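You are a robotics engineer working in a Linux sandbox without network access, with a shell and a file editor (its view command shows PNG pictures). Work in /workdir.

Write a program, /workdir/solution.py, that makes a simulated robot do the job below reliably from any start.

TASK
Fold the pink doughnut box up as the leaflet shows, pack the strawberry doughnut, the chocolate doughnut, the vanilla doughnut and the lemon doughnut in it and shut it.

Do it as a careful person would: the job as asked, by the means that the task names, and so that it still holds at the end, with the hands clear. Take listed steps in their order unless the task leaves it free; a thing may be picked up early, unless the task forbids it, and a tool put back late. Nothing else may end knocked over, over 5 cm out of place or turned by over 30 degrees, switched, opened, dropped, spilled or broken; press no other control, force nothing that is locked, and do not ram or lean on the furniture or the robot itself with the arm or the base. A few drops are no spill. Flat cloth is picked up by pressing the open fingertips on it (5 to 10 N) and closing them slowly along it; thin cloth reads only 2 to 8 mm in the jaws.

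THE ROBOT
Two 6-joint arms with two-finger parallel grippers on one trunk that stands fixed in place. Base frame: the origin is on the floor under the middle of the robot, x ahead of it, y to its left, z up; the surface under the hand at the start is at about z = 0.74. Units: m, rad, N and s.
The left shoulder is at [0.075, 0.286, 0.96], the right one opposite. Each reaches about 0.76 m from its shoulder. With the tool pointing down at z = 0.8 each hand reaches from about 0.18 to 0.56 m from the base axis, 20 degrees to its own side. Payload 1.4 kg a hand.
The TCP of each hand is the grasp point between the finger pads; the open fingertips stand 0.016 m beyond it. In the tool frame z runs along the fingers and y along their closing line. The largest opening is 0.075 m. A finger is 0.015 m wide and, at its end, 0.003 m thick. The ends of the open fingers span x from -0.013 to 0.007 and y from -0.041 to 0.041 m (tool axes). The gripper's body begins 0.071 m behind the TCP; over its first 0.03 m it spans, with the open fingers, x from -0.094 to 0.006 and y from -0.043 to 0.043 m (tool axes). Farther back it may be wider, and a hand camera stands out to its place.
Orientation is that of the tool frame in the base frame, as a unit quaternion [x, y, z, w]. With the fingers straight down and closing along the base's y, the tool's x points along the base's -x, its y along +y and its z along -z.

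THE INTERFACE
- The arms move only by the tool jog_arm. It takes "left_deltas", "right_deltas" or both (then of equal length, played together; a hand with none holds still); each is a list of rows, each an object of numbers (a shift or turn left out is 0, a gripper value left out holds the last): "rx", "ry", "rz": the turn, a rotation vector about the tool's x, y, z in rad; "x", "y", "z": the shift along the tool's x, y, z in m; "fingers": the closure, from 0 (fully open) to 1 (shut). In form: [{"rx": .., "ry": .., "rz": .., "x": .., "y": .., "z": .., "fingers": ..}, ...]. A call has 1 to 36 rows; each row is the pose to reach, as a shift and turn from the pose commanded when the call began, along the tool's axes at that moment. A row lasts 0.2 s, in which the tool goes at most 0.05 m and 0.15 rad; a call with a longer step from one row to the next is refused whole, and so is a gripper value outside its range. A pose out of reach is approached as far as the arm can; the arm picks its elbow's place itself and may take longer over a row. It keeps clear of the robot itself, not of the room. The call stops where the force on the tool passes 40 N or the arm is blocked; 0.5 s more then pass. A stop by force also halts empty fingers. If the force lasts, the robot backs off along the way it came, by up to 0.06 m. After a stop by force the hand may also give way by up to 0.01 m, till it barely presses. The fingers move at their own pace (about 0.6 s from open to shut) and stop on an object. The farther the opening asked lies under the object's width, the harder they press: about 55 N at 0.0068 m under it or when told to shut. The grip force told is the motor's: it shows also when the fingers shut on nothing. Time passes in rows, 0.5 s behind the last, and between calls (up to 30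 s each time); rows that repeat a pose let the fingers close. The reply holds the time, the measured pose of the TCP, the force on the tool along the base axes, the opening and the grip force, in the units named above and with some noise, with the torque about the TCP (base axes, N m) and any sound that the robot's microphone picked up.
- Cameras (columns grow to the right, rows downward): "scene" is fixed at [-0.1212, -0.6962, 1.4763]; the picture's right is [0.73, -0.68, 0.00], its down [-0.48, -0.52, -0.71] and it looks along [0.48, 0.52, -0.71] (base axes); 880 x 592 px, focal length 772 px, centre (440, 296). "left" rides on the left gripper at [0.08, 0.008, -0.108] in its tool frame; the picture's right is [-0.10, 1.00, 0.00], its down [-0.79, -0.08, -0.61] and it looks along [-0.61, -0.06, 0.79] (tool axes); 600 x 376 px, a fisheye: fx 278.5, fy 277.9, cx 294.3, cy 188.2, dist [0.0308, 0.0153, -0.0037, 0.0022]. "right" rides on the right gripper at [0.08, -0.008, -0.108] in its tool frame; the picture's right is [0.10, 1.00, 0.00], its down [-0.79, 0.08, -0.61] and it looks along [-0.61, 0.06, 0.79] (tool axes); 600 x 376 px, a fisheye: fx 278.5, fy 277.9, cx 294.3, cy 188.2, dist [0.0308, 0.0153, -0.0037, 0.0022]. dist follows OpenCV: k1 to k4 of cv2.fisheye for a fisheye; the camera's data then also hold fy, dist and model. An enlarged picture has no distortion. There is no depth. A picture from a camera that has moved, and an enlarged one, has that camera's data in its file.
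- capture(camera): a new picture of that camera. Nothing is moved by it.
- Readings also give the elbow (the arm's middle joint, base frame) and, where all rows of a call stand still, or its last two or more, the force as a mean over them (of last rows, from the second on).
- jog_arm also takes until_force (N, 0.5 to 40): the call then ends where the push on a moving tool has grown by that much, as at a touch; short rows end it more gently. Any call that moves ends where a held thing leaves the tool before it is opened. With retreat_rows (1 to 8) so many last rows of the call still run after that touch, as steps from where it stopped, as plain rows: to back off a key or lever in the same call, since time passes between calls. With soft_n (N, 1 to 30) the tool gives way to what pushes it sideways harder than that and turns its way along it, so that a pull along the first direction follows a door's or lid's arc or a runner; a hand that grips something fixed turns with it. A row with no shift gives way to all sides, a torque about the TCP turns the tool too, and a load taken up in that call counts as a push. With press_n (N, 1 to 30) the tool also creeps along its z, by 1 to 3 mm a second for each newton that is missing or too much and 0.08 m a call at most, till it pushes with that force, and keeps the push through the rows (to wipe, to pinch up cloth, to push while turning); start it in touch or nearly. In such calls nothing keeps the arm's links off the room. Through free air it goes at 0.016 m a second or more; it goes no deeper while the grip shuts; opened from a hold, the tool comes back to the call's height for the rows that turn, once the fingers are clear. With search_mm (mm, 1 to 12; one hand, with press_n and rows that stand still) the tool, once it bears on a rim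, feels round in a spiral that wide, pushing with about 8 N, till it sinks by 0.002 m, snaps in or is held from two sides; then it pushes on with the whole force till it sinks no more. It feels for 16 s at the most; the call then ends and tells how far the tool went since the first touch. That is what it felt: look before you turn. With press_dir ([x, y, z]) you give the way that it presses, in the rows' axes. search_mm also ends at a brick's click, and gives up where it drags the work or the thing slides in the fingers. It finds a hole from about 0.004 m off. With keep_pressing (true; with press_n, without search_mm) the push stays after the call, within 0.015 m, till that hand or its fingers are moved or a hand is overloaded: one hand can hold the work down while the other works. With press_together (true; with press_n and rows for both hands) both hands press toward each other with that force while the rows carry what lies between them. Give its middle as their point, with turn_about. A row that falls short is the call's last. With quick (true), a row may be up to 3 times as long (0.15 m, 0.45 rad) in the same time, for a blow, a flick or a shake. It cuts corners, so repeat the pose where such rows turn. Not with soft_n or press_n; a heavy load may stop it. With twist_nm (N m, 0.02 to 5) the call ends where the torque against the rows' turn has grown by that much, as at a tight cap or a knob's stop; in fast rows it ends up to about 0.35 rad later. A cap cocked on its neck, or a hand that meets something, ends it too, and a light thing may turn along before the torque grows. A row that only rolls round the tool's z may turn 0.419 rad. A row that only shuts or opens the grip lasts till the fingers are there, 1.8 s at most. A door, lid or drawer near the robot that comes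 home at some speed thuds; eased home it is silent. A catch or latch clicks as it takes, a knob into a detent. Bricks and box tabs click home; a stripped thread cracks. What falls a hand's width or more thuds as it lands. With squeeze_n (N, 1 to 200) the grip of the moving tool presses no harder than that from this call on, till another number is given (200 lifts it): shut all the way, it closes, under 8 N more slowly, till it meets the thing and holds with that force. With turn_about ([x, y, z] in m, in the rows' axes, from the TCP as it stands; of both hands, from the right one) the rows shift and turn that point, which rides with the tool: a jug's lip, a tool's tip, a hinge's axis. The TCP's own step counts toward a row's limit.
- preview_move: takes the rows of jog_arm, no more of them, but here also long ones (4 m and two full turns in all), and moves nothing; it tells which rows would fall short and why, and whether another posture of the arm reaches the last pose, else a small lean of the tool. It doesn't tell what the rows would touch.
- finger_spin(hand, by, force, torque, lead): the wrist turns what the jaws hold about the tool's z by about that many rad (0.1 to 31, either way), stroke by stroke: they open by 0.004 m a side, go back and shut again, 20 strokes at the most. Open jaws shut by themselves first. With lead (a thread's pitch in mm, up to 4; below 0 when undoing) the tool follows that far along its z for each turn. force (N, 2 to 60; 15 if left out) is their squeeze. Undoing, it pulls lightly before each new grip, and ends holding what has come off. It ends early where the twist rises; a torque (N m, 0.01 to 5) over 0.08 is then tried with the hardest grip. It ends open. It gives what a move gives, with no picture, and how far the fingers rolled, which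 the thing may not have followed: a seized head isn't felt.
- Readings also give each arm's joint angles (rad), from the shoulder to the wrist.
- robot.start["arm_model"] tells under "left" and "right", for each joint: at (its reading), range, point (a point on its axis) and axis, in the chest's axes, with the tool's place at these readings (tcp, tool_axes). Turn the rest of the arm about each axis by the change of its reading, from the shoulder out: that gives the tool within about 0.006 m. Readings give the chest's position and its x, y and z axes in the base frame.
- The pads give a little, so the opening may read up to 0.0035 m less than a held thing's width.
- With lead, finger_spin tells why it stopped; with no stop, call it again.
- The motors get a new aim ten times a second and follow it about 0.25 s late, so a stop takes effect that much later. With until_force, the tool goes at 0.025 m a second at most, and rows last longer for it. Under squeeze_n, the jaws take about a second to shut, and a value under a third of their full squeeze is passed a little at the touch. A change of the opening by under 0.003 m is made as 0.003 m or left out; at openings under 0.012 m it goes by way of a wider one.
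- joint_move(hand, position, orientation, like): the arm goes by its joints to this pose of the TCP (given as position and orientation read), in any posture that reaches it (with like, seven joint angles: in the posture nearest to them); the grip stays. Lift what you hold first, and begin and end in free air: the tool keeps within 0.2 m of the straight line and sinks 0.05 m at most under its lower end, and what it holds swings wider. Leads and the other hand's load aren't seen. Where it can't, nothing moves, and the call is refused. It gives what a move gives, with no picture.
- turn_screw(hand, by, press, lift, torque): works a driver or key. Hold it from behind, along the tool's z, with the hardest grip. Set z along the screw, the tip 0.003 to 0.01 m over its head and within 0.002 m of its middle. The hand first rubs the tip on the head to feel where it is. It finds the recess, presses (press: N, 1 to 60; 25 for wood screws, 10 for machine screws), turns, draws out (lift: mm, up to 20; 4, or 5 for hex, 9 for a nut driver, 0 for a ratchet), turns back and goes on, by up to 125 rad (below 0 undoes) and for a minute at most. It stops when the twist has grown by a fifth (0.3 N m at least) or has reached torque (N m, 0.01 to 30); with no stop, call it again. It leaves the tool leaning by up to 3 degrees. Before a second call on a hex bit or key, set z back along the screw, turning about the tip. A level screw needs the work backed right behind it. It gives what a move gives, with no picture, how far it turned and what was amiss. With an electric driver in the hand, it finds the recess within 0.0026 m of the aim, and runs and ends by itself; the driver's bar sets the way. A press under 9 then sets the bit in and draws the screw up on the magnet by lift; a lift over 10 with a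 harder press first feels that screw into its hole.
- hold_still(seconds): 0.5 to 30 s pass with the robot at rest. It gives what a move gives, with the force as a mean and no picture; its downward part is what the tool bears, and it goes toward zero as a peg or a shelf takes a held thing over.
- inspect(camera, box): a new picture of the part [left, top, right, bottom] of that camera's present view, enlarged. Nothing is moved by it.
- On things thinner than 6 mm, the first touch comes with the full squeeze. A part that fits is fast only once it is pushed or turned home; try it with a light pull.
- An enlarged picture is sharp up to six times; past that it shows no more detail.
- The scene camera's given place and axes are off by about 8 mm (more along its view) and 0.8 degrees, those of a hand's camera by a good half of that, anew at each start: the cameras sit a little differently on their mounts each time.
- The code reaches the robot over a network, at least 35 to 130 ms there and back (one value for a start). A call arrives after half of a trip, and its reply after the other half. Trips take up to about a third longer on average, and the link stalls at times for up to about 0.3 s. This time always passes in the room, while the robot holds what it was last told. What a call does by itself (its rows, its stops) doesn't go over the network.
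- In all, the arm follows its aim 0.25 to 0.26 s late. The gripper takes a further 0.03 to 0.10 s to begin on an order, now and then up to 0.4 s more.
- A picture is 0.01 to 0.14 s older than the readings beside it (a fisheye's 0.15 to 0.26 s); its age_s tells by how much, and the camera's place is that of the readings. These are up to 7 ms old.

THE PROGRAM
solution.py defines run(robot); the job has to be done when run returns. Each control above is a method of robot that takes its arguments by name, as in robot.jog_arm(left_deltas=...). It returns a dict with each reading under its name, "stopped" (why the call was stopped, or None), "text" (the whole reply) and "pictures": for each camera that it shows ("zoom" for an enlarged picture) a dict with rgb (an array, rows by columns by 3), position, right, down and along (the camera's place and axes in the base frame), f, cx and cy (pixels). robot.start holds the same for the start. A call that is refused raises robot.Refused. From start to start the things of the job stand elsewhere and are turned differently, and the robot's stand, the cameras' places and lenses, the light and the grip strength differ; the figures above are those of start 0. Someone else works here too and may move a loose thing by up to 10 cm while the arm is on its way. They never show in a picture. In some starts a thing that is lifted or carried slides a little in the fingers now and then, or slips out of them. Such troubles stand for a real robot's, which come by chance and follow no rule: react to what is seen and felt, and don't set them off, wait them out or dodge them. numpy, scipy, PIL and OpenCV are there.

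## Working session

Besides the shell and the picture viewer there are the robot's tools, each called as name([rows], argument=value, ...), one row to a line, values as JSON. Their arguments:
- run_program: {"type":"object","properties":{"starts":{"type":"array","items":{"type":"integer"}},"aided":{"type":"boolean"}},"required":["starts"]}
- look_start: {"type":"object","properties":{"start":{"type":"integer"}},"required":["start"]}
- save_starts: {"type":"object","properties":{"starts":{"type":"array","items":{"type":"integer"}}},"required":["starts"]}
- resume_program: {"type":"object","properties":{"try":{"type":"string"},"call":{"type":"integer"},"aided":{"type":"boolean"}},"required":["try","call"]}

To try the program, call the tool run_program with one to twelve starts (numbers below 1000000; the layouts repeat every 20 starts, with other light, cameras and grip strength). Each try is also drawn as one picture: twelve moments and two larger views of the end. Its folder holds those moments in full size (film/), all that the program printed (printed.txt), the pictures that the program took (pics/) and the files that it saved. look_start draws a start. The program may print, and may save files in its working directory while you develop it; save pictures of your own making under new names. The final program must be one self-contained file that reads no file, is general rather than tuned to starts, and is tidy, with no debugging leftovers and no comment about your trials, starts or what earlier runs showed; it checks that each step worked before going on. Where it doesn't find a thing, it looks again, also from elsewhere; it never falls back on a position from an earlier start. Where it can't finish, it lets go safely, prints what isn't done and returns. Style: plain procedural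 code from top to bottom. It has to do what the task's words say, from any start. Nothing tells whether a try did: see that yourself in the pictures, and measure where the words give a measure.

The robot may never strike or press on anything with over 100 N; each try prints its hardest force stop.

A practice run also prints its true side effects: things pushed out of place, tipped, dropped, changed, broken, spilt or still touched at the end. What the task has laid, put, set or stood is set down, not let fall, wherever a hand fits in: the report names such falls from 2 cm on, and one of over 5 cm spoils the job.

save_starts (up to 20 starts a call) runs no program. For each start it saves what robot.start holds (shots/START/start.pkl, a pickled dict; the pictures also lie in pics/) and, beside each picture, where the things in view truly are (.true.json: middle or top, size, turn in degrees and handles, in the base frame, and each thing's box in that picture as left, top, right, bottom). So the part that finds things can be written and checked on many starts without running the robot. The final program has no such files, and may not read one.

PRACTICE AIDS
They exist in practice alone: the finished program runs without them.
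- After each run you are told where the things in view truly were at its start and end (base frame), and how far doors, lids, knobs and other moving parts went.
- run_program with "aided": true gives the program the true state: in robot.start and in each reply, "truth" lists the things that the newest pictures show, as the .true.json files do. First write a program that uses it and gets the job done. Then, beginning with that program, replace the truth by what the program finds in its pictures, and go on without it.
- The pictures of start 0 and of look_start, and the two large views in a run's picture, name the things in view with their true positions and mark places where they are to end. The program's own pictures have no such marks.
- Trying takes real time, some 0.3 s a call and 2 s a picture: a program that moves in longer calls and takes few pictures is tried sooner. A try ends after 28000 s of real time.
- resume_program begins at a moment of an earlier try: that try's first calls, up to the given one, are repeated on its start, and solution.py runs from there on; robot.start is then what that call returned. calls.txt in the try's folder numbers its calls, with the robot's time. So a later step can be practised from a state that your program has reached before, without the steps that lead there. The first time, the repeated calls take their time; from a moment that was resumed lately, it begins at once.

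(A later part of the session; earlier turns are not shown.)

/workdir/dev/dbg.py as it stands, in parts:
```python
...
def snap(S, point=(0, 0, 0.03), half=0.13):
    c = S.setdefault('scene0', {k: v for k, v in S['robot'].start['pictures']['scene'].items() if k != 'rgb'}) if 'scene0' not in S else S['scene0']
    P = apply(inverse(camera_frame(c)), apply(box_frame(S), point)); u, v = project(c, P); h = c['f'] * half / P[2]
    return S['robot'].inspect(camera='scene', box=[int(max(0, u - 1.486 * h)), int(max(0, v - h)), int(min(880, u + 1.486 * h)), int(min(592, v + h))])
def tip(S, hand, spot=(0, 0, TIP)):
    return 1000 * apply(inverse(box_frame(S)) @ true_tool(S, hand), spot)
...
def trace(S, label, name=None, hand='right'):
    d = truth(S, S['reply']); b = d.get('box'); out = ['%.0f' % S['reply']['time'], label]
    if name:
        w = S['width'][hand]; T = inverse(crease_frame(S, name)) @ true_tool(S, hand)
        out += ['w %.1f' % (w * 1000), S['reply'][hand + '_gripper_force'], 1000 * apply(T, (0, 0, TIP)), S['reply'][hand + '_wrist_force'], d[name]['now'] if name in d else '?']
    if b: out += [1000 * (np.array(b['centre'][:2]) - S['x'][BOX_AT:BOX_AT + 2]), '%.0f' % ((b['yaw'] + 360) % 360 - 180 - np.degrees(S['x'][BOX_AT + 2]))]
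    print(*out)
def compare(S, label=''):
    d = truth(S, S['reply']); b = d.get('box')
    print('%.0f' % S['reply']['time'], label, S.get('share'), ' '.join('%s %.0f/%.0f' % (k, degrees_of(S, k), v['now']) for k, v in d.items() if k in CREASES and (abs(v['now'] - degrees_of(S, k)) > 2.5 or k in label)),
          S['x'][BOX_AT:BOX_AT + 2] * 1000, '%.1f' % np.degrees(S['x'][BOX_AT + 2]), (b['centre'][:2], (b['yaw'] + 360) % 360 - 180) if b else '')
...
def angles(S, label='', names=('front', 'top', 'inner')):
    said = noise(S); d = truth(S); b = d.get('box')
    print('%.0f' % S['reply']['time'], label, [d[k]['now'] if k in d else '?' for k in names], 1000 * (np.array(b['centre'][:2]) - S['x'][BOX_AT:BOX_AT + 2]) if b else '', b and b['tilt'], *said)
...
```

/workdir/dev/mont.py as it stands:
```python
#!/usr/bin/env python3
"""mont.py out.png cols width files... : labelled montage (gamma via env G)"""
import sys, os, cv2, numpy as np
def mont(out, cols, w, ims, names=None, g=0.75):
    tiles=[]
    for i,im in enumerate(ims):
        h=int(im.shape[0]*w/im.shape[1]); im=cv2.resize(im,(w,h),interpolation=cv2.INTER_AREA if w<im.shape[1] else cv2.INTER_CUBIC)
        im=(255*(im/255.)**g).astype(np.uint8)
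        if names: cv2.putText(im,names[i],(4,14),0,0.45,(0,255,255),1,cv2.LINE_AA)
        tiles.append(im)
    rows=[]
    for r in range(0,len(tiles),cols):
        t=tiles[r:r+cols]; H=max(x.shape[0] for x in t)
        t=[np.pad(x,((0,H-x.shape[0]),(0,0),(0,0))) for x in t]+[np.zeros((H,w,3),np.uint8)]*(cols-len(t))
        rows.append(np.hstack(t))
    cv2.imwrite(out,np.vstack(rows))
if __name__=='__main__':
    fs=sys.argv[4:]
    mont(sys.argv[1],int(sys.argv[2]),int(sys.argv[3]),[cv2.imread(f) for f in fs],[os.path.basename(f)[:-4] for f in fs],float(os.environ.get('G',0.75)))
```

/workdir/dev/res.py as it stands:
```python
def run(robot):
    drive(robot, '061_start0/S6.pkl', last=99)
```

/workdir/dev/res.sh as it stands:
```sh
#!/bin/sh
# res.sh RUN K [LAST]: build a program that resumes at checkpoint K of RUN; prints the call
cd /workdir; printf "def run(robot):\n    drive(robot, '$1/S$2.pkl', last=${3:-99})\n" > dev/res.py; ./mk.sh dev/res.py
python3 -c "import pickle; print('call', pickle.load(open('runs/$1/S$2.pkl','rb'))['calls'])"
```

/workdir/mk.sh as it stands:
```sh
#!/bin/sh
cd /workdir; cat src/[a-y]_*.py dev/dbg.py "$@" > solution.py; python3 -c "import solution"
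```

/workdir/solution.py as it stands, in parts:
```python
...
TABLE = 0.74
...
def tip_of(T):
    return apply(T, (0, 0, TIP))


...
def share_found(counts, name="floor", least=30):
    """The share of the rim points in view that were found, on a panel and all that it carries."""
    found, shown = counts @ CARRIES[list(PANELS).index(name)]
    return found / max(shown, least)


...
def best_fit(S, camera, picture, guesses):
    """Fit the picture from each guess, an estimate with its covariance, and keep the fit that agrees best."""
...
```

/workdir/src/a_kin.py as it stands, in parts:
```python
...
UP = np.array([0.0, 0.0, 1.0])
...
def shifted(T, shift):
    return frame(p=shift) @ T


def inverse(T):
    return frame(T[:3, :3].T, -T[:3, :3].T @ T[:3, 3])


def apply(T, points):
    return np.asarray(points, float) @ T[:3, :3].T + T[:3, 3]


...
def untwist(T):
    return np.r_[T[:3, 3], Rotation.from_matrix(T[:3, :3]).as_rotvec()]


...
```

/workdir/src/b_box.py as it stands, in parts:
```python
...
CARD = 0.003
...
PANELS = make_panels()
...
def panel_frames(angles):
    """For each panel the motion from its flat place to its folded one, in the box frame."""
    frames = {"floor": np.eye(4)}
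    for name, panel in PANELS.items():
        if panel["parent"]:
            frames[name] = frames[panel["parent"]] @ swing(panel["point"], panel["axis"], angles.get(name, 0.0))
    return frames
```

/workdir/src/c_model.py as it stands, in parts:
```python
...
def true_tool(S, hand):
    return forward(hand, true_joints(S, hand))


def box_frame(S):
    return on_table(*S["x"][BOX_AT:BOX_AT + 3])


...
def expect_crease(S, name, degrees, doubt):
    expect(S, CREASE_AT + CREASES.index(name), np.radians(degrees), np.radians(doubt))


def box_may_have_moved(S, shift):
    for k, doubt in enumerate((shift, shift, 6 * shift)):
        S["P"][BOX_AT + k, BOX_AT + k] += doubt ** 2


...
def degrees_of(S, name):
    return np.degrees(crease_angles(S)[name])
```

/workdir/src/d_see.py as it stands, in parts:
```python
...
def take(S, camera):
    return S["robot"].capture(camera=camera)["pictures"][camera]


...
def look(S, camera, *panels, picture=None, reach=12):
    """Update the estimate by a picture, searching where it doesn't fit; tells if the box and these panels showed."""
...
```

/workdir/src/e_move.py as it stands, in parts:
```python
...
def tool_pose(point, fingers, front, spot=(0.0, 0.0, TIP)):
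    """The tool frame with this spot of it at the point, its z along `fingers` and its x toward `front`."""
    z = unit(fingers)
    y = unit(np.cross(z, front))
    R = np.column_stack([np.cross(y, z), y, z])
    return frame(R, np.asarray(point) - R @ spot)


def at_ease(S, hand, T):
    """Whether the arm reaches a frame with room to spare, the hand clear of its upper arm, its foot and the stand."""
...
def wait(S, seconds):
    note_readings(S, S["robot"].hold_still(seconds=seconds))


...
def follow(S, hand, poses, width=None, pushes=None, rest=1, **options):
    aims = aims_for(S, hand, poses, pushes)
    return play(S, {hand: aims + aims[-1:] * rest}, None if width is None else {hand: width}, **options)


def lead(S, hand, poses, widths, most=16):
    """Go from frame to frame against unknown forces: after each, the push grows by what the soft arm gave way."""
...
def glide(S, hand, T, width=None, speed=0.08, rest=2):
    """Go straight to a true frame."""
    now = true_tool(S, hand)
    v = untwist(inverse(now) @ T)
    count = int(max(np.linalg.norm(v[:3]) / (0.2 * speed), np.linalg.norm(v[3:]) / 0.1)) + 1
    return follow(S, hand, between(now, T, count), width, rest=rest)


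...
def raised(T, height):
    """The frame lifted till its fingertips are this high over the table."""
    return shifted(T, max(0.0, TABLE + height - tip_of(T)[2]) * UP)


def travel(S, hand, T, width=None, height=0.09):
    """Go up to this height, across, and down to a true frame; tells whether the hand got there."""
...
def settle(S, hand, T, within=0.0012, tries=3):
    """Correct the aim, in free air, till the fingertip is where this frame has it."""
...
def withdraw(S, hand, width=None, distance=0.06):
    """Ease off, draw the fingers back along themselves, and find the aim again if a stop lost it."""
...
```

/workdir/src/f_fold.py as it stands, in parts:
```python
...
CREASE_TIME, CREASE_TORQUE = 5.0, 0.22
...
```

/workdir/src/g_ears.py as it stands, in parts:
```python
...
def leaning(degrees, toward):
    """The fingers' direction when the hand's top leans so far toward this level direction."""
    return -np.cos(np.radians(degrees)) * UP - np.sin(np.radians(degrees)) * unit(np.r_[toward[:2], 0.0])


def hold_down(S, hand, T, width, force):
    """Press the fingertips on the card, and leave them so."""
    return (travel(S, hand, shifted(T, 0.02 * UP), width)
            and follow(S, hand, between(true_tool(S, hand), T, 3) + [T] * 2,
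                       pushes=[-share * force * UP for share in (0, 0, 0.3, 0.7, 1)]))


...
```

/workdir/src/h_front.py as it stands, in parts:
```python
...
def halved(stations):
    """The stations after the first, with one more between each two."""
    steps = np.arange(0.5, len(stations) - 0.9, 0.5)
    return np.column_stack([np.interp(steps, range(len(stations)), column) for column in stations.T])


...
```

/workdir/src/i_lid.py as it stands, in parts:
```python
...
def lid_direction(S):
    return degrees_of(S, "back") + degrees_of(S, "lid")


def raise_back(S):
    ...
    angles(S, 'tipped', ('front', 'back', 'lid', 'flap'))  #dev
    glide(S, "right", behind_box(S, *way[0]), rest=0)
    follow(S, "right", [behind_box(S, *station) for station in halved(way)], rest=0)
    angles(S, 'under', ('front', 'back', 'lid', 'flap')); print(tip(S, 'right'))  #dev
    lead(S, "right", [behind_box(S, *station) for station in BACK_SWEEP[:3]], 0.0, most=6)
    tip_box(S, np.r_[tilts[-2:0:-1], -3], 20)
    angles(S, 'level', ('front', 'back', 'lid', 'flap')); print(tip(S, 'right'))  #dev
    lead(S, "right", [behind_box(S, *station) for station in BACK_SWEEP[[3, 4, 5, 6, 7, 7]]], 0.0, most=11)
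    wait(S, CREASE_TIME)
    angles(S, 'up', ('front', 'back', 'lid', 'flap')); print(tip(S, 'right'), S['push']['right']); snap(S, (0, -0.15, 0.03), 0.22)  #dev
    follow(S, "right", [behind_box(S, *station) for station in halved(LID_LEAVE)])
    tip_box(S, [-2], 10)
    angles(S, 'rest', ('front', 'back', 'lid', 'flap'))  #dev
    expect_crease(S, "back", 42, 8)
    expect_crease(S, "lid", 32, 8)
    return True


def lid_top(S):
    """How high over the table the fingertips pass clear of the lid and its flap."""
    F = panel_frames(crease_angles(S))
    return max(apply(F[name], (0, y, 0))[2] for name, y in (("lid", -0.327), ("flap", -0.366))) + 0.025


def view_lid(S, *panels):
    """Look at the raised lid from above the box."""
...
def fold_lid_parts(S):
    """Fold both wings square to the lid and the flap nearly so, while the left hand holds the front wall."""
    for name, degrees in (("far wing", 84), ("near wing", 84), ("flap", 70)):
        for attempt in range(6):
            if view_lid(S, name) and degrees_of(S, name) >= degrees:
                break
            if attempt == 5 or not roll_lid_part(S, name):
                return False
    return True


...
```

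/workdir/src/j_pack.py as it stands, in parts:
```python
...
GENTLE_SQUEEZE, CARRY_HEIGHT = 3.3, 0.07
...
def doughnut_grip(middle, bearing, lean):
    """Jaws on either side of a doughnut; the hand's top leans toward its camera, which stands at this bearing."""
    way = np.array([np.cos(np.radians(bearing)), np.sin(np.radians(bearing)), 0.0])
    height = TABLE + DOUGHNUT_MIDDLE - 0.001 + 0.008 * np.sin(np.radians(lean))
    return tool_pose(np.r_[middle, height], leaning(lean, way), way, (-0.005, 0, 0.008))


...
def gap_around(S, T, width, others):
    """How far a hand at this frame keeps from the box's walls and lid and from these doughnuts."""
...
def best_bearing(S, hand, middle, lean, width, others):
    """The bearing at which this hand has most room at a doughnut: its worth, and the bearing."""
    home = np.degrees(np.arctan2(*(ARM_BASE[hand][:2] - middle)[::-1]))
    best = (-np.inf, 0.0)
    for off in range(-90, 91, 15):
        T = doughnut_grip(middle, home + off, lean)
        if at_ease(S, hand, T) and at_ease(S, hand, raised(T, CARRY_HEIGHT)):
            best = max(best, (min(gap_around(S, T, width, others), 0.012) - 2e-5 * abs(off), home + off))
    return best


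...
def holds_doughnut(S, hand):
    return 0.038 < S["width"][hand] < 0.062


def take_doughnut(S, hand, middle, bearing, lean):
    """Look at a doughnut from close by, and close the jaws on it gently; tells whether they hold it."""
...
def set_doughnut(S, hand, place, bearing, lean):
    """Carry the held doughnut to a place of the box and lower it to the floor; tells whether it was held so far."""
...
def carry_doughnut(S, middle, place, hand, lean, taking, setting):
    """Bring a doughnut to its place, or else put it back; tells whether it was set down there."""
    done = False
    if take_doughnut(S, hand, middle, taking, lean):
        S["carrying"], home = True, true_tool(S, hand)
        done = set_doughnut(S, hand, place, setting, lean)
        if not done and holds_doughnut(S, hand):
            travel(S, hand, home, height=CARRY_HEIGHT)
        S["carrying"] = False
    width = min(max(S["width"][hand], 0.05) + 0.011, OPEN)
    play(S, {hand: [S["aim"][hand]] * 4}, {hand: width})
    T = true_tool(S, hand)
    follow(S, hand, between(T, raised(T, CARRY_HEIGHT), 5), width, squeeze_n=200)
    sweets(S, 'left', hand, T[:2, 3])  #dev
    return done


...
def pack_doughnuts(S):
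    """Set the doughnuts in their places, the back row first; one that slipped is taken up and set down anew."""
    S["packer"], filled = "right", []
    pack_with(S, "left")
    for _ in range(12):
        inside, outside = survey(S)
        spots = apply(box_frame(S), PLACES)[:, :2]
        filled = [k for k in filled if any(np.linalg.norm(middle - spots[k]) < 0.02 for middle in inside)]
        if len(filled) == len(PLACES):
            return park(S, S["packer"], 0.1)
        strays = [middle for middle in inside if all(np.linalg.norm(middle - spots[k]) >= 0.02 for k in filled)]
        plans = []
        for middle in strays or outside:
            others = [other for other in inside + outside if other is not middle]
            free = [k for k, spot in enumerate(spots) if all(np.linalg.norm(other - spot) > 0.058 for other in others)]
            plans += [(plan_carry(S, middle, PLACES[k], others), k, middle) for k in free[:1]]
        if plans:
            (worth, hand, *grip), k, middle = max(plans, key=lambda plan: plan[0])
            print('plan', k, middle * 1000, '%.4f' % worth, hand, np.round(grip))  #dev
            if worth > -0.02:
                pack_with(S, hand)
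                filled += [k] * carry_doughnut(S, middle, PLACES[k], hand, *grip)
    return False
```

```bash
cd /workdir && cat > src/k_shut.py <<'E'


# ---------------------------------------------------------------- shutting the lid

# The angles of the back wall and of the lid while a fingertip brings the lid down till its flap hangs over the front wall.
LID_CLOSING = np.array([(48, 28), (65, 36), (82, 43), (91, 50), (92, 56), (92, 60)], float)
# The left fingertips' y and z in mm: from the table up to the flap, and while they tuck that in.
TO_FLAP = np.array([(104, 0), (112, 8), (122, 30), (122, 52), (115, 60)], float)
TUCK = np.array([(95, 58), (90, 58), (85, 58), (81, 58), (79, 57), (79, 56)], float)


def on_lid(S, back, lid, out=0.055):
    """The shut right fingertips on the lid's outer face, so far from its crease."""
    F = panel_frames({"back": np.radians(back), "lid": np.radians(lid)})["lid"]
    point = apply(F, PANELS["lid"]["point"] + (0, -out, -CARD))
    return box_frame(S) @ tool_pose(point, leaning(np.interp(back + lid, (100, 165), (45, 22)), (-0.15, -1)), (-1, 0.15, 0))


def at_front(S, y, z):
    """The shut left hand before the front wall (in mm)."""
    return box_frame(S) @ tool_pose((0, y / 1000, z / 1000), leaning(38, (0, 1)), (-1, 0, 0))


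def press_lid(S, lid, *forces):
    pushes = [0.7 * box_frame(S)[:3, 1] - force * UP for force in forces]
    return follow(S, "right", [on_lid(S, 92, lid)] * len(forces), pushes=pushes)


def lower_lid(S):
    """With the left hand as a stop for the box, push the back wall up and the lid most of the way down."""
    if not (view_lid(S, "back") and travel(S, "left", at_front(S, 113, 75), 0.0)):
        return False
    box_may_have_moved(S, 0.003)
    first = on_lid(S, degrees_of(S, "back") - 12, degrees_of(S, "lid") - 5)
    if not (look(S, "left") and hold_down(S, "left", at_front(S, *TO_FLAP[0]), 0.0, 15)
            and travel(S, "right", shifted(first, -0.09 * box_frame(S)[:3, 1]), 0.0, height=lid_top(S))
            and glide(S, "right", first, rest=0)
            and lead(S, "right", [on_lid(S, *station) for station in halved(LID_CLOSING)], 0.0, most=6)):
        return False
    angles(S, 'half', SHUT); print(tip(S, 'right'), S['push']['right'])  #dev
    follow(S, "left", [at_front(S, *station) for station in TO_FLAP], rest=2)
    for name, degrees, doubt in (("back", 89, 1.5), ("lid", 58, 5)):
        expect_crease(S, name, degrees, doubt)
    box_may_have_moved(S, 0.004)
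    seen = look(S, "left", "lid")
    compare(S, 'lid flap back')  #dev
    return seen and lid_direction(S) > 135


def tuck_flap(S):
    """Land the flap behind the left fingertips, push it off the front wall into the box, and press the lid home."""
    glide(S, "left", at_front(S, *TUCK[0]))
    settle(S, "left", at_front(S, *TUCK[0]))
    angles(S, 'fence', SHUT); print(tip(S, 'right'), tip(S, 'left'))  #dev
    if not (lead(S, "right", [on_lid(S, 92, lid) for lid in (64, 68, 72, 76, 78, 78)], 0.0, most=8) and press_lid(S, 78, 7, 9)):
        return False
    angles(S, 'landed', SHUT); print(tip(S, 'right'), tip(S, 'left')); take(S, 'left')  #dev
    S["push"]["left"] = -2 * box_frame(S)[:3, 1]
    lead(S, "left", [at_front(S, *station) for station in TUCK[1:]], 0.0, most=8)
    angles(S, 'tucked', SHUT); print(tip(S, 'left'), S['push']['left']); take(S, 'left')  #dev
    press_lid(S, 84, 12, 16, 20)
    angles(S, 'in', SHUT); print(tip(S, 'right')); take(S, 'left')  #dev
    follow(S, "left", [at_front(S, *station) for station in ((88, 58), (105, 64), (130, 75))])
    press_lid(S, 92, 20, 22, 22)
    wait(S, CREASE_TIME)
    angles(S, 'down', SHUT); print(tip(S, 'right')); take(S, 'left'); snap(S, (0, 0, 0.05), 0.15)  #dev
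    return True


def lid_is_shut(S):
    """Take the hands off the box, and look whether its lid stays down."""
    withdraw(S, "right", distance=0.09)
    wait(S, 3)
    for name, degrees, doubt in (("back", 88, 3), ("lid", 89, 5), ("flap", 88, 5)):
        expect_crease(S, name, degrees, doubt)
    for y, z in ((150, 110), (170, 150)):
        travel(S, "left", at_front(S, y, z), height=0.07)
        box_may_have_moved(S, 0.006)
        seen = look(S, "left", "lid", "back")
        compare(S, 'shut? lid flap back')  #dev
        if seen:
            return lid_direction(S) > 175
    return False


def shut_lid(S):
    """Shut the lid with its wings and flap inside the box."""
    for _ in range(3):
        if lower_lid(S):
            tuck_flap(S)
        if lid_is_shut(S):
            return True
    return False
E
echo "SHUT = ('back', 'lid', 'flap', 'near wing', 'far wing')" >> dev/dbg.py
python3 - <<'E'
def sub(path, a, b):
    s = open(path).read(); assert s.count(a) == 1, (path, a); open(path, 'w').write(s.replace(a, b))
sub('src/i_lid.py', '''        for attempt in range(6):
            if view_lid(S, name) and degrees_of(S, name) >= degrees:
                break''', '''        S["rolled"] = 0
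        for attempt in range(6):
            if view_lid(S, name) and degrees_of(S, name) >= (min(degrees, 72) if S["rolled"] >= 148 else degrees):
                break''')
sub('src/i_lid.py', '''            wait(S, CREASE_TIME)
            trace(S, 'rolled', name); take(S, 'right')  #dev''', '''            wait(S, CREASE_TIME)
            S["rolled"] = turns[count - 1]
            trace(S, 'rolled', name); take(S, 'right')  #dev''')
sub('src/j_pack.py', 'for _ in range(12):', 'for _ in range(14):')
sub('src/j_pack.py', '''        if at_ease(S, hand, T) and at_ease(S, hand, raised(T, CARRY_HEIGHT)):
            best = max(best, (min(gap_around(S, T, width, others), 0.012) - 2e-5 * abs(off), home + off))''',
'''        if at_ease(S, hand, T) and at_ease(S, hand, raised(T, CARRY_HEIGHT)):
            failures = sum(np.all(np.abs(untwist(inverse(F) @ T)) < np.repeat((0.02, 0.15), 3)) for F in S["missed"])
            best = max(best, (min(gap_around(S, T, width, others), 0.012) - 2e-5 * abs(off) - 0.008 * failures, home + off))''')
sub('src/j_pack.py', '''    if take_doughnut(S, hand, middle, taking, lean):
        S["carrying"], home = True, true_tool(S, hand)
        done = set_doughnut(S, hand, place, setting, lean)
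        if not done and holds_doughnut(S, hand):
            travel(S, hand, home, height=CARRY_HEIGHT)
        S["carrying"] = False
''', '''    if take_doughnut(S, hand, middle, taking, lean):
        S["carrying"], home = True, true_tool(S, hand)
        done = set_doughnut(S, hand, place, setting, lean)
        if not done and holds_doughnut(S, hand):
            S["missed"].append(doughnut_grip(apply(box_frame(S), place)[:2], setting, lean))
            travel(S, hand, home, height=CARRY_HEIGHT)
        S["carrying"] = False
    else:
        S["missed"].append(doughnut_grip(middle, taking, lean))
''')
sub('src/j_pack.py', 'S["packer"], filled = "right", []', 'S["packer"], S["missed"], filled = "right", [], []')
E
dev/res.sh 062_start0 8
```

```text
call 678
```

resume_program(try="062_start0", call=678, aided=true)

```text
start 0: the program ran to its end; ended at 1291 s after 78 calls; force stops 1, the hardest at 40 N; side effects: none; picture: runs/063_start0/film.png
truly, at the start (base frame, m): pink doughnut box middle [0.413, -0.238, 0.741], turned -176.0 degrees; strawberry doughnut middle [0.336, 0.124, 0.755], turned -171.0 degrees; pink doughnut box inside top [0.413, -0.24, 0.743], turned -176.0 degrees; chocolate doughnut middle [0.35, 0.04, 0.755], turned -101.0 degrees; vanilla doughnut middle [0.421, 0.138, 0.754], turned -31.0 degrees; lemon doughnut middle [0.434, 0.054, 0.755], turned 39.0 degrees; pink doughnut box right front ear middle [0.289, -0.124, 0.741], turned to -0.0 degrees (shut 90.0, open 0.0); pink doughnut box right side middle [0.298, -0.247, 0.741], turned to 0.0 degrees (shut 90.0, open 0.0); pink doughnut box front wall middle [0.404, -0.118, 0.741], turned to -0.0 degrees (shut 90.0, open 0.0); pink doughnut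 box wall top middle [0.402, -0.09, 0.741], turned to 0.0 degrees (shut 90.0, open 0.0); doughnut tray middle [0.385, 0.089, 0.745], turned -81.0 degrees; pink doughnut box inner wall middle [0.4, -0.064, 0.741], turned to 0.0 degrees (shut 90.0, open 0.0); pink doughnut box left front ear middle [0.519, -0.108, 0.741], turned to -0.0 degrees (shut 90.0, open 0.0); pink doughnut box right back ear middle [0.307, -0.366, 0.741], turned to 0.0 degrees (shut 90.0, open 0.0); pink doughnut box left side middle [0.528, -0.23, 0.741], turned to 0.0 degrees (shut 90.0, open 0.0); pink doughnut box back wall middle [0.422, -0.359, 0.741], turned to 0.0 degrees (shut 90.0, open 0.0)
truly, at the end (base frame, m): pink doughnut box middle [0.344, -0.137, 0.741], turned 179.0 degrees; strawberry doughnut middle [0.303, -0.183, 0.754], turned -156.0 degrees; pink doughnut box inside top [0.343, -0.139, 0.743], turned 179.0 degrees; chocolate doughnut middle [0.307, -0.106, 0.754], turned -73.0 degrees; vanilla doughnut middle [0.381, -0.185, 0.753], turned -63.0 degrees; lemon doughnut middle [0.384, -0.107, 0.754], turned 6.0 degrees; pink doughnut box lid flap middle [0.343, -0.189, 0.965], turned to 39.8 degrees (shut 90.0, open 0.0); pink doughnut box lid middle [0.342, -0.234, 0.867], turned to 54.6 degrees (shut 90.0, open 0.0); doughnut tray middle [0.385, 0.089, 0.745], turned -81.0 degrees; pink doughnut box right lid wing middle [0.255, -0.214, 0.865], turned to 89.0 degrees (shut 90.0, open 0.0); pink doughnut box left lid wing middle [0.429, -0.216, 0.865], turned to 89.7 degrees (shut 90.0, open 0.0); pink doughnut box back wall middle [0.342, -0.248, 0.761], turned to 53.5 degrees (shut 90.0, open 0.0); pink doughnut box wall top middle [0.345, -0.044, 0.791], turned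 to 74.0 degrees (shut 90.0, open 0.0); pink doughnut box right back ear middle [0.277, -0.23, 0.766], turned to 88.1 degrees (shut 90.0, open 0.0); pink doughnut box left back ear middle [0.407, -0.232, 0.766], turned to 88.3 degrees (shut 90.0, open 0.0); pink doughnut box front wall middle [0.345, -0.04, 0.766], turned to 89.7 degrees (shut 90.0, open 0.0)
truly, parts that move: pink doughnut box right front ear turns from 90 (shut) to 0 (open) degrees: -0 at the start, -0 to 90 on the way, 89.6 at the end; pink doughnut box right side turns from 90 (shut) to 0 (open) degrees: 0 at the start, 0 to 89 on the way, 89 at the end; pink doughnut box front wall turns from 90 (shut) to 0 (open) degrees: -0 at the start, -0 to 90.6 on the way, 89.7 at the end; pink doughnut box wall top turns from 90 (shut) to 0 (open) degrees: 0 at the start, 0 to 76.2 on the way, 74 at the end; pink doughnut box inner wall turns from 90 (shut) to 0 (open) degrees: 0 at the start, 0 to 104.8 on the way, 104.8 at the end; pink doughnut box left front ear turns from 90 (shut) to 0 (open) degrees: -0 at the start, -0 to -0 on the way, -0 at the end; pink doughnut box right back ear turns from 90 (shut) to 0 (open) degrees: 0 at the start, 0 to 92.6 on the way, 88.1 at the end; pink doughnut box left side turns from 90 (shut) to 0 (open) degrees: 0 at the start, 0 to 89 on the way, 89 at the end
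.006]
left_wrist_force: [-0.8, 0.8, -2.2]
left_torque: [-0.03, -0.02, 0.0]
left_grip_width: 0.061
left_g
1195 lid back back near 0.98 187/190 218/221 top 86/74 inner 91/105 back 46/43 [ 357.3 -132.5] 0.4 ([0.343, -0.141], -1.0)
CLEARANCE 3 [62, 10]
TEXT ['left  can: row 1 (row 1: the arm would meet the other arm; short by 0.019 m and 0.0 rad)']
travel missed by [-47.8 -83.6  -3.2] time: 1195.7
left_position: [0.2968, -0.1129, 0.8347]
left_orientation: [0.117, 0.993, -0.006, 0.005]
left_wrist_force: [0.0, 1.4, -1.0]
left_torque: [-0.07, -0.01, -0.01]
left_grip_width: 0.061
left_
CLEARANCE 2 [62, 10]
TEXT ['left  can: row 2 (row 2: the arm would meet the other arm; short by 0.012 m and 0.017 rad)']
CLEARANCE 4 [62, 10]
TEXT ['left  can: row 1 (row 1: the arm would meet the other arm; short by 0.016 m and 0.017 rad)']
travel missed by [-46.4 -84.9   4.6] time: 1198.3
left_position: [0.2981, -0.1143, 0.8426]
left_orientation: [0.118, 0.993, -0.009, 0.006]
left_wrist_force: [-1.4, 1.6, -1.6]
left_torque: [-0.01, -0.03, -0.01]
left_grip_width: 0.0
left_g
1211 shut? lid flap back near lid back 0.78 90/142 91/148 top 86/74 inner 91/105 flap 91/79 lid -11/34 [ 355.7 -133.8] 0.6 ([0.343, -0.141], -1.0)
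1222 lid back back near 0.95 178/181 203/207 top 85/74 flap 88/79 inner 91/105 lid 29/34 [ 357.1 -133.4] 0.4 ([0.343, -0.141], -1.0)
1242 half [83.7, 67.1, 79.0, 89.0, 89.7] [-11.9  -4.1] 0
[  0.7 -47.6  78.6] [ 0.5  0.8 -2.6]
1245 lid flap back near lid 0.97 59/61 top 85/74 lid 65/67 inner 91/105 flap 83/79 back 86/84 [ 354.7 -132.2] 0.1 ([0.343, -0.139], -1.0)
1253 fence [84.0, 67.7, 79.0, 89.0, 89.7] [-11.7  -6.8] 0
[  0.6 -49.   77.6] [ 0.3 94.8 57.2]
1259 landed [89.2, 77.2, 69.9, 89.0, 89.7] [-11.7  -6.8] 0
[  1.  -41.4  64.2] [ -0.2 101.8  51.3]
1263 tucked [90.5, 75.5, 82.8, 89.0, 89.7] [-11.7  -7.8] 0
[-1.7 93.8 48.8] [ 1.2 -7.9 -0.2]
1265 in [90.5, 75.5, 82.8, 89.0, 89.7] [-11.7  -7.8] 0
[  0.9 -43.   63.3]
1273 down [90.6, 87.5, 17.7, 89.0, 89.7] [-11.7  -7.8] 0
[ -0.7 -41.   52.3]
1281 shut? lid flap back near 0.93 28/36 29/37 lid 91/58 flap 88/40 top 85/74 inner 91/105 back 89/65 near back ear 91/88 [ 357.3 -131.1] 0.6 ([0.343, -0.138], -1.0)
1281 STEP 8 True ['?', '?', 88.1, '?', '?', '?', 89.7, 74.0, 104.8, 64.5, 57.9, 89.0, 89.7, 39.7] [-14.3  -6.9] 0
1291 END ['?', '?', 88.1, 88.3, '?', '?', 89.7, 74.0, '?', 53.5, 54.6, 89.0, 89.7, 39.8] [-13.3  -5.9] 0
ALERTS ['1191 short', '1195 short', '1196 short', '1197 short', '1198 short']
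8:ok@750/1282s/cpu15
```

```bash
cd /workdir && ls runs/063_start0/pics | head -40; tail -5 dev/mont.py; grep -n "" runs/063_start0/calls.txt | sed -n 679,760p | cut -d: -f2 | tr '\n' ';' | sed 's/ s jog_arm//g'
```

```text
746_right.json
746_right.png
757_left.json
757_left.png
760_right.json
760_right.png
762_left.json
762_left.png
777_scene.json
777_scene.png
779_left.json
779_left.png
783_scene.json
783_scene.png
791_scene.json
791_scene.png
792_left.json
792_left.png
798_scene.json
798_scene.png
799_left.json
799_left.png
801_scene.json
801_scene.png
802_left.json
802_left.png
806_scene.json
806_scene.png
807_left.json
807_left.png
808_zoom.json
808_zoom.png
812_left.json
812_left.png
813_scene.json
813_scene.png
819_scene.json
819_scene.png
820_zoom.json
820_zoom.png
        rows.append(np.hstack(t))
    cv2.imwrite(out,np.vstack(rows))
if __name__=='__main__':
    fs=sys.argv[4:]
    mont(sys.argv[1],int(sys.argv[2]),int(sys.argv[3]),[cv2.imread(f) for f in fs],[os.path.basename(f)[:-4] for f in fs],float(os.environ.get('G',0.75)))
679 1190.8;680 1192.6;681 1193.4 s joint_move;682 1194.6;683 1194.7 s capture;684 1195.7;685 1196.7;686 1197.5 s joint_move;687 1198.3;688 1200.3;689 1201.1 s joint_move;690 1204.7 s hold_still;691 1206.7;692 1207.5 s joint_move;693 1210.9;694 1211.0 s capture;695 1221.8;696 1221.9 s capture;697 1223.8;698 1223.9 s capture;699 1226.3;700 1228.1;701 1232.5;702 1234.4;703 1235.2;704 1236.0;705 1236.8;706 1237.6;707 1238.4;708 1239.2;709 1240.0;710 1240.8;711 1241.6;712 1242.4;713 1242.4 s capture;714 1244.7;715 1244.7 s capture;716 1250.8;717 1251.8;718 1252.8;719 1252.8 s capture;720 1253.7;721 1254.4;722 1255.3;723 1256.1;724 1256.9;725 1257.7;726 1258.9;727 1259.0 s capture;728 1259.1 s capture;729 1259.9;730 1260.7;731 1261.5;732 1262.3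;733 1263.0;734 1263.1 s capture;735 1263.2 s capture;736 1264.6;737 1264.7 s capture;738 1264.8 s capture;739 1266.2;740 1267.6;741 1273.2 s hold_still;742 1273.3 s capture;743 1273.4 s capture;744 1273.4 s inspect;745 1275.4;746 1279.0 s hold_still;747 1280.6;748 1280.7 s capture;749 1280.9 s capture;750 1282.0 s hold_still;751 1283.8;752 1286.6;753 1288.4;754 1291.0;755 1291.1 s capture;756 1291.2 s inspect;
```

```bash
cd /workdir/runs/063_start0/pics && python3 ../../../dev/mont.py /workdir/m.png 3 560 779_left.png 792_left.png 799_left.png 802_left.png 808_zoom.png 812_left.png
```

```text
(no output)
```

View /workdir/m.png

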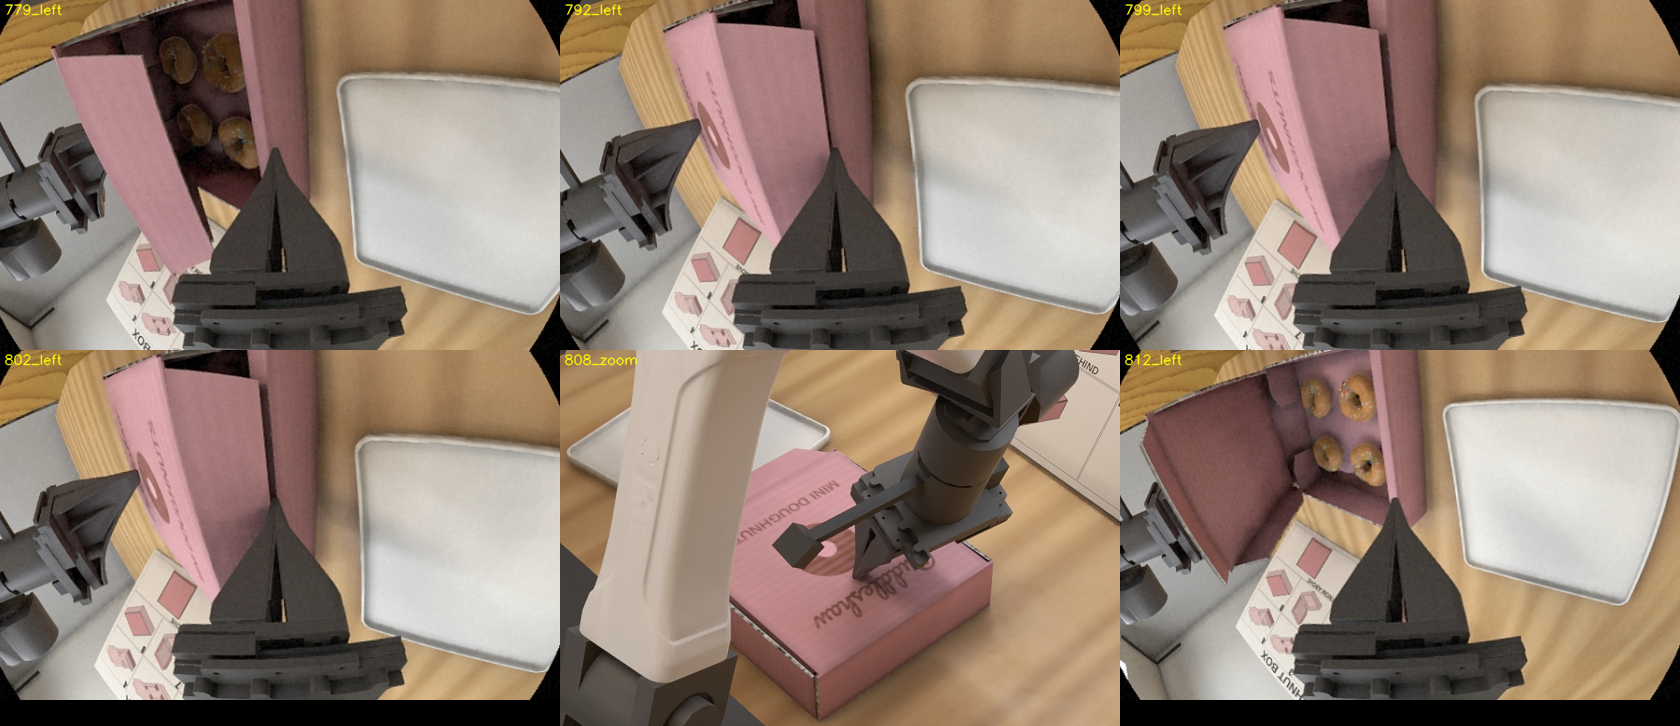

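```bash
cd /workdir && cat > src/k_shut.py <<'E'


# ---------------------------------------------------------------- shutting the lid

# The angles of the back wall and of the lid while a fingertip brings the lid down, and on till its flap lands.
LID_CLOSING = np.array([(48, 28), (65, 36), (82, 43), (91, 50), (92, 56), (91, 61)], float)
LID_LANDING = np.array([(90, 66), (89, 71), (88, 76), (87, 80), (87, 83), (87, 83)], float)
# The left fingertips' y and z in mm on their way from the table up to the flap.
TO_FLAP = np.array([(104, 0), (112, 8), (122, 30), (122, 52), (115, 60)], float)


def on_lid(S, back, lid, out=0.055):
    """The shut right fingertips on the lid's outer face, so far from its crease."""
    F = panel_frames({"back": np.radians(back), "lid": np.radians(lid)})["lid"]
    point = apply(F, PANELS["lid"]["point"] + (0, -out, -CARD))
    return box_frame(S) @ tool_pose(point, leaning(np.interp(back + lid, (100, 165), (45, 22)), (-0.15, -1)), (-1, 0.15, 0))


def at_front(S, y, z):
    """The shut left hand before the front wall (in mm)."""
    return box_frame(S) @ tool_pose((0, y / 1000, z / 1000), leaning(np.interp(z, (30, 55), (38, 27)), (0, 1)), (-1, 0, 0))


def press_lid(S, back, lid, *forces):
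    """Press on the lid with these forces; tells how high the fingertips then are."""
    follow(S, "right", [on_lid(S, back, lid)] * len(forces), pushes=[-force * UP for force in forces])
    return tip_of(true_tool(S, "right"))[2] - TABLE


def lower_lid(S):
    """With the left hand as a stop for the box, push the back wall up and the lid most of the way down."""
    if not (travel(S, "left", at_front(S, 116, 75), 0.0) and view_lid(S, "back")):
        return False
    box_may_have_moved(S, 0.003)
    first = on_lid(S, degrees_of(S, "back") - 12, degrees_of(S, "lid") - 5)
    return (look(S, "left") and hold_down(S, "left", at_front(S, *TO_FLAP[0]), 0.0, 15)
            and travel(S, "right", shifted(first, -0.09 * box_frame(S)[:3, 1]), 0.0, height=lid_top(S))
            and glide(S, "right", first, rest=0)
            and lead(S, "right", [on_lid(S, *station) for station in halved(LID_CLOSING)], 0.0, most=6)
            and follow(S, "left", [at_front(S, *station) for station in TO_FLAP], rest=2))


def tuck_flap(S, more):
    """Land the flap on the front wall and push it off into the box, by so many mm more; tells if the lid sank."""
    for name, degrees, doubt in (("back", 86, 2), ("lid", 64, 5), ("flap", degrees_of(S, "flap"), 5)):
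        expect_crease(S, name, degrees, doubt)
    box_may_have_moved(S, 0.004)
    seen = look(S, "left", "lid")
    compare(S, 'lid flap back')  #dev
    if not (seen and lid_direction(S) > 135 and glide(S, "left", at_front(S, 102 + more, 58))):
        return False
    settle(S, "left", at_front(S, 102 + more, 58))
    angles(S, 'fence', SHUT); print(tip(S, 'right'), tip(S, 'left'))  #dev
    lead(S, "right", [on_lid(S, *station) for station in LID_LANDING], 0.0, most=7)
    landed = press_lid(S, 87, 82, 7, 8)
    angles(S, 'landed', SHUT); print(tip(S, 'right'), tip(S, 'left')); take(S, 'left')  #dev
    S["push"]["left"] = -box_frame(S)[:3, 1]
    lead(S, "left", [at_front(S, y, 60 + more) for y in np.r_[np.linspace(97, 83 - more, 5), 83 - more]], 0.0, most=9)
    angles(S, 'tucked', SHUT); print(tip(S, 'right'), tip(S, 'left'), S['push']['left']); take(S, 'left')  #dev
    sank = press_lid(S, 88, 86, 12, 16, 19) < max(landed - 0.004, 0.056)
    angles(S, 'in %s' % sank, SHUT); print(tip(S, 'right'), tip(S, 'left')); take(S, 'left')  #dev
    if not sank:
        follow(S, "right", [on_lid(S, *station) for station in LID_LANDING[3::-1]] + [on_lid(S, *LID_CLOSING[-1])],
               pushes=[-force * UP for force in (10, 5, 3, 2, 2)])
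    follow(S, "left", [at_front(S, *station) for station in ((90, 61), (102, 63), (115, 62))], rest=2)
    return sank


def lid_is_shut(S):
    """Take the hands off the box, and look whether its lid stays down."""
    withdraw(S, "right", distance=0.09)
    wait(S, 3)
    for y, z in ((150, 110), (170, 150)):
        travel(S, "left", at_front(S, y, z), height=0.07)
        box_may_have_moved(S, 0.006)
        guesses, picture = [], take(S, "left")
        for back, lid in ((88, 90), (86, 80), (80, 65), (65, 58), (52, 52), (45, 35)):
            expect_crease(S, "back", back, 3 if back > 80 else 8)
            expect_crease(S, "lid", lid, 8)
            guesses.append((S["x"].copy(), S["P"].copy()))
        seen = share_found(best_fit(S, "left", picture, guesses)) > 0.55
        compare(S, 'shut? lid flap back')  #dev
        if seen:
            return lid_direction(S) > 174
    return False


def shut_lid(S):
    """Shut the lid with its wings and flap inside the box."""
    for _ in range(3):
        if lower_lid(S) and any(tuck_flap(S, more) for more in (0, 2, 4)):
            press_lid(S, 92, 92, 18, 22, 22)
            wait(S, CREASE_TIME)
            angles(S, 'down', SHUT); print(tip(S, 'right')); take(S, 'left'); snap(S, (0, 0, 0.05), 0.15)  #dev
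        if lid_is_shut(S):
            return True
    return False
E
cat > dev/final.sh <<'E'
#!/bin/sh
cd /workdir; cat src/[a-y]_*.py | grep -v '#dev$' > solution.py; python3 -c "import solution"; wc -l solution.py
E
chmod +x dev/final.sh
dev/res.sh 062_start0 8
```

```text
call 678
```

resume_program(try="062_start0", call=678, aided=true)

```text
start 0: the program ran to its end; ended at 1481 s after 243 calls; force stops 0; side effects: doughnut box lid is still touched; picture: runs/064_start0/film.png
truly, at the start (base frame, m): pink doughnut box middle [0.413, -0.238, 0.741], turned -176.0 degrees; strawberry doughnut middle [0.336, 0.124, 0.755], turned -171.0 degrees; pink doughnut box inside top [0.413, -0.24, 0.743], turned -176.0 degrees; chocolate doughnut middle [0.35, 0.04, 0.755], turned -101.0 degrees; vanilla doughnut middle [0.421, 0.138, 0.754], turned -31.0 degrees; lemon doughnut middle [0.434, 0.054, 0.755], turned 39.0 degrees; pink doughnut box right front ear middle [0.289, -0.124, 0.741], turned to -0.0 degrees (shut 90.0, open 0.0); pink doughnut box right side middle [0.298, -0.247, 0.741], turned to 0.0 degrees (shut 90.0, open 0.0); pink doughnut box front wall middle [0.404, -0.118, 0.741], turned to -0.0 degrees (shut 90.0, open 0.0); pink doughnut box wall top middle [0.402, -0.09, 0.741], turned to 0.0 degrees (shut 90.0, open 0.0); doughnut tray middle [0.385, 0.089, 0.745], turned -81.0 degrees; pink doughnut box inner wall middle [0.4, -0.064, 0.741], turned to 0.0 degrees (shut 90.0, open 0.0); pink doughnut box left front ear middle [0.519, -0.108, 0.741], turned to -0.0 degrees (shut 90.0, open 0.0); pink doughnut box right back ear middle [0.307, -0.366, 0.741], turned to 0.0 degrees (shut 90.0, open 0.0); pink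 doughnut box left side middle [0.528, -0.23, 0.741], turned to 0.0 degrees (shut 90.0, open 0.0); pink doughnut box back wall middle [0.422, -0.359, 0.741], turned to 0.0 degrees (shut 90.0, open 0.0)
truly, at the end (base frame, m): pink doughnut box middle [0.341, -0.131, 0.741], turned 178.0 degrees; strawberry doughnut middle [0.294, -0.154, 0.754], turned -178.0 degrees; pink doughnut box inside top [0.341, -0.133, 0.743], turned 178.0 degrees; chocolate doughnut middle [0.303, -0.087, 0.754], turned -76.0 degrees; vanilla doughnut middle [0.381, -0.161, 0.753], turned -57.0 degrees; lemon doughnut middle [0.386, -0.089, 0.754], turned 4.0 degrees; pink doughnut box lid middle [0.337, -0.216, 0.865], turned to 57.9 degrees (shut 90.0, open 0.0); pink doughnut box lid flap middle [0.34, -0.159, 0.95], turned to 61.0 degrees (shut 90.0, open 0.0); pink doughnut box wall top middle [0.344, -0.038, 0.791], turned to 73.1 degrees (shut 90.0, open 0.0); pink doughnut box right lid wing middle [0.25, -0.195, 0.86], turned to 87.1 degrees (shut 90.0, open 0.0); pink doughnut box left lid wing middle [0.426, -0.201, 0.86], turned to 87.4 degrees (shut 90.0, open 0.0); pink doughnut box front wall middle [0.344, -0.034, 0.766], turned to 89.7 degrees (shut 90.0, open 0.0); pink doughnut box inner wall middle [0.344, -0.041, 0.768], turned to 105.7 degrees (shut 90.0, open 0.0); pink doughnut box right front ear middle [0.282, -0.035, 0.766], turned to 89.6 degrees (shut 90.0, open 0.0); doughnut tray middle [0.385, 0.09, 0.745], turned -81.0 degrees; pink doughnut box back wall middle [0.336, -0.241, 0.762], turned to 56.4 degrees (shut 90.0, open 0.0)
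truly, parts that move: pink doughnut box right front ear turns from 90 (shut) to 0 (open) degrees: -0 at the start, -0 to 90.1 on the way, 89.6 at the end; pink doughnut box right side turns from 90 (shut) to 0 (open) degrees: 0 at the start, 0 to 89.2 on the way, 89.1 at the end; pink doughnut box front wall turns from 90 (shut) to 0 (open) degrees: -0 at the start, -0 to 90.5 on the way, 89.7 at the end; pink doughnut box wall top turns from 90 (shut) to 0 (open) degrees: 0 at the start, 0 to 74.1 on the way, 73.1 at the end; pink doughnut box inner wall turns from 90 (shut) to 0 (open) degrees: 0 at the start, 0 to 105.7 on the way, 105.7 at the end; pink doughnut box left front ear turns from 90 (shut) to 0 (open) degrees: -0 at the start, -0 to -0 on the way, -0 at the end; pink doughnut box right back ear turns from 90 (shut) to 0 (open) degrees: 0 at the start, 0 to 132.4 on the way, 88.1 at the end; pink doughnut box left side turns from 90 (shut) to 0 (open) degrees: 0 at the start, 0 to 89.9 on the way, 89.4 at the end
4] 0.9 ([0.34, -0.157], -1.0)
1350 fence [85.4, 75.9, 56.8, 87.4, '?'] [-13.6 -17.6] 0
[ -2.2 -41.6  73.1] [ -0.6 107.4  56.7]
1356 landed [86.8, 86.2, 56.7, 87.6, '?'] [-13.6 -17.6] 0
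[ -1.3 -49.2  58.3] [ -1.5 107.7  55.1]
1361 tucked [86.8, 86.8, 55.4, 87.6, '?'] [-13.6 -17.6] 0
[ -1.6 -48.8  57.2] [-0.2 78.3 64.5] [ 0.1 -0.9 -0.8]
1363 in True [87.8, 90.0, 18.9, 87.6, '?'] [-13.6 -17.6] 0
[ -0.5 -50.2  53.2] [-0.3 78.  64.5]
1372 down [90.6, 87.6, 17.6, 87.6, '?'] [-13.6 -17.6] 0
[ -1.5 -48.4  51.3]
1379 shut? lid flap back near lid 0.82 71/85 lid 56/58 flap 76/39 top 85/74 inner 91/105 back 55/65 near back ear 91/88 [ 352.4 -147.7] 0.3 ([0.34, -0.156], -1.0)
1386 lid back back near 0.94 86/98 99/111 top 85/74 flap 76/39 inner 91/105 lid 56/57 far wing 91/88 [ 354.5 -148.2] 0.2 ([0.34, -0.155], -1.0)
1407 lid flap back search lid 0.74 33/40 top 85/73 lid 35/58 inner 91/106 back 86/73 far wing 91/85 near wing 89/84 far back ear 90/120 near back ear 91/125 flap 75/39 [ 351.6 -122.3] 0.6 ([0.343, -0.129], -1.0)
1407 lid flap back near lid 0.76 44/72 top 85/73 lid 51/58 inner 91/106 back 86/73 far wing 91/85 near wing 89/84 far back ear 90/120 near back ear 91/125 flap 79/39 [ 352.2 -121.3] 0.4 ([0.343, -0.129], -1.0)
1430 fence [80.4, 58.4, '?', 86.0, 86.5] [-9.2 -7.7] 0
[  2.4 -66.8  80.9] [  3.7 102.9  60.5]
1436 landed [84.0, 68.8, 32.2, '?', 87.3] [-13.2  10.3] 0
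[ -0.4 -43.6  71.4] [  1.5 107.6  57.8]
1442 tucked [83.3, 65.9, 65.9, 87.1, '?'] [-13.2   9.3] 3
[ -0.8 -49.2  75.4] [-2.1 90.4 55.7] [ 1.7 -8.6 -1.8]
1443 in False [83.1, 65.4, 67.1, 87.1, '?'] [-14.2   9.3] 2
[ -3.8 -51.5  72.4] [-1.9 89.2 56.4]
1447 lid flap back near lid 0.55 53/59 top 85/73 lid 55/60 inner 91/106 back 86/80 flap 77/55 [ 352.2 -121.3] -0.1 ([0.339, -0.112], -1.0)
1454 fence [80.0, 60.2, 54.7, 87.1, '?'] [-14.2  10.3] 0
[ -1.5 -51.   79.2] [ -0.7 106.3  57.7]
1460 landed [84.4, 70.6, 50.8, '?', 87.3] [-13.2  10.3] 0
[ -0.5 -45.9  68.1] [  0.8 111.2  52.6]
1465 tucked [83.8, 67.9, 116.0, 87.1, '?'] [-13.2  10.3] 0
[ -0.3 -48.5  70.1] [-7.3 70.9 68.9] [ 2.5 -8.  -0.2]
1467 in False [84.8, 72.5, 120.4, 87.1, '?'] [-13.2  10.3] 0
[  0.4 -48.   66.5] [-6.7 75.3 61. ]
1478 shut? lid flap back near lid 0.55 53/59 lid 53/58 flap 77/61 top 85/73 inner 91/106 back 56/56 near back ear 91/88 [ 352.4 -123.4] -0.9 ([0.341, -0.131], -2.0)
1478 STEP 8 False ['?', '?', 88.1, '?', '?', '?', 89.7, 73.1, 105.7, 56.4, 57.9, 87.1, 87.4, 61.0] [-11.4  -7.6] 0
ALERTS []
8:FAILED@921/1481s/cpu64
```

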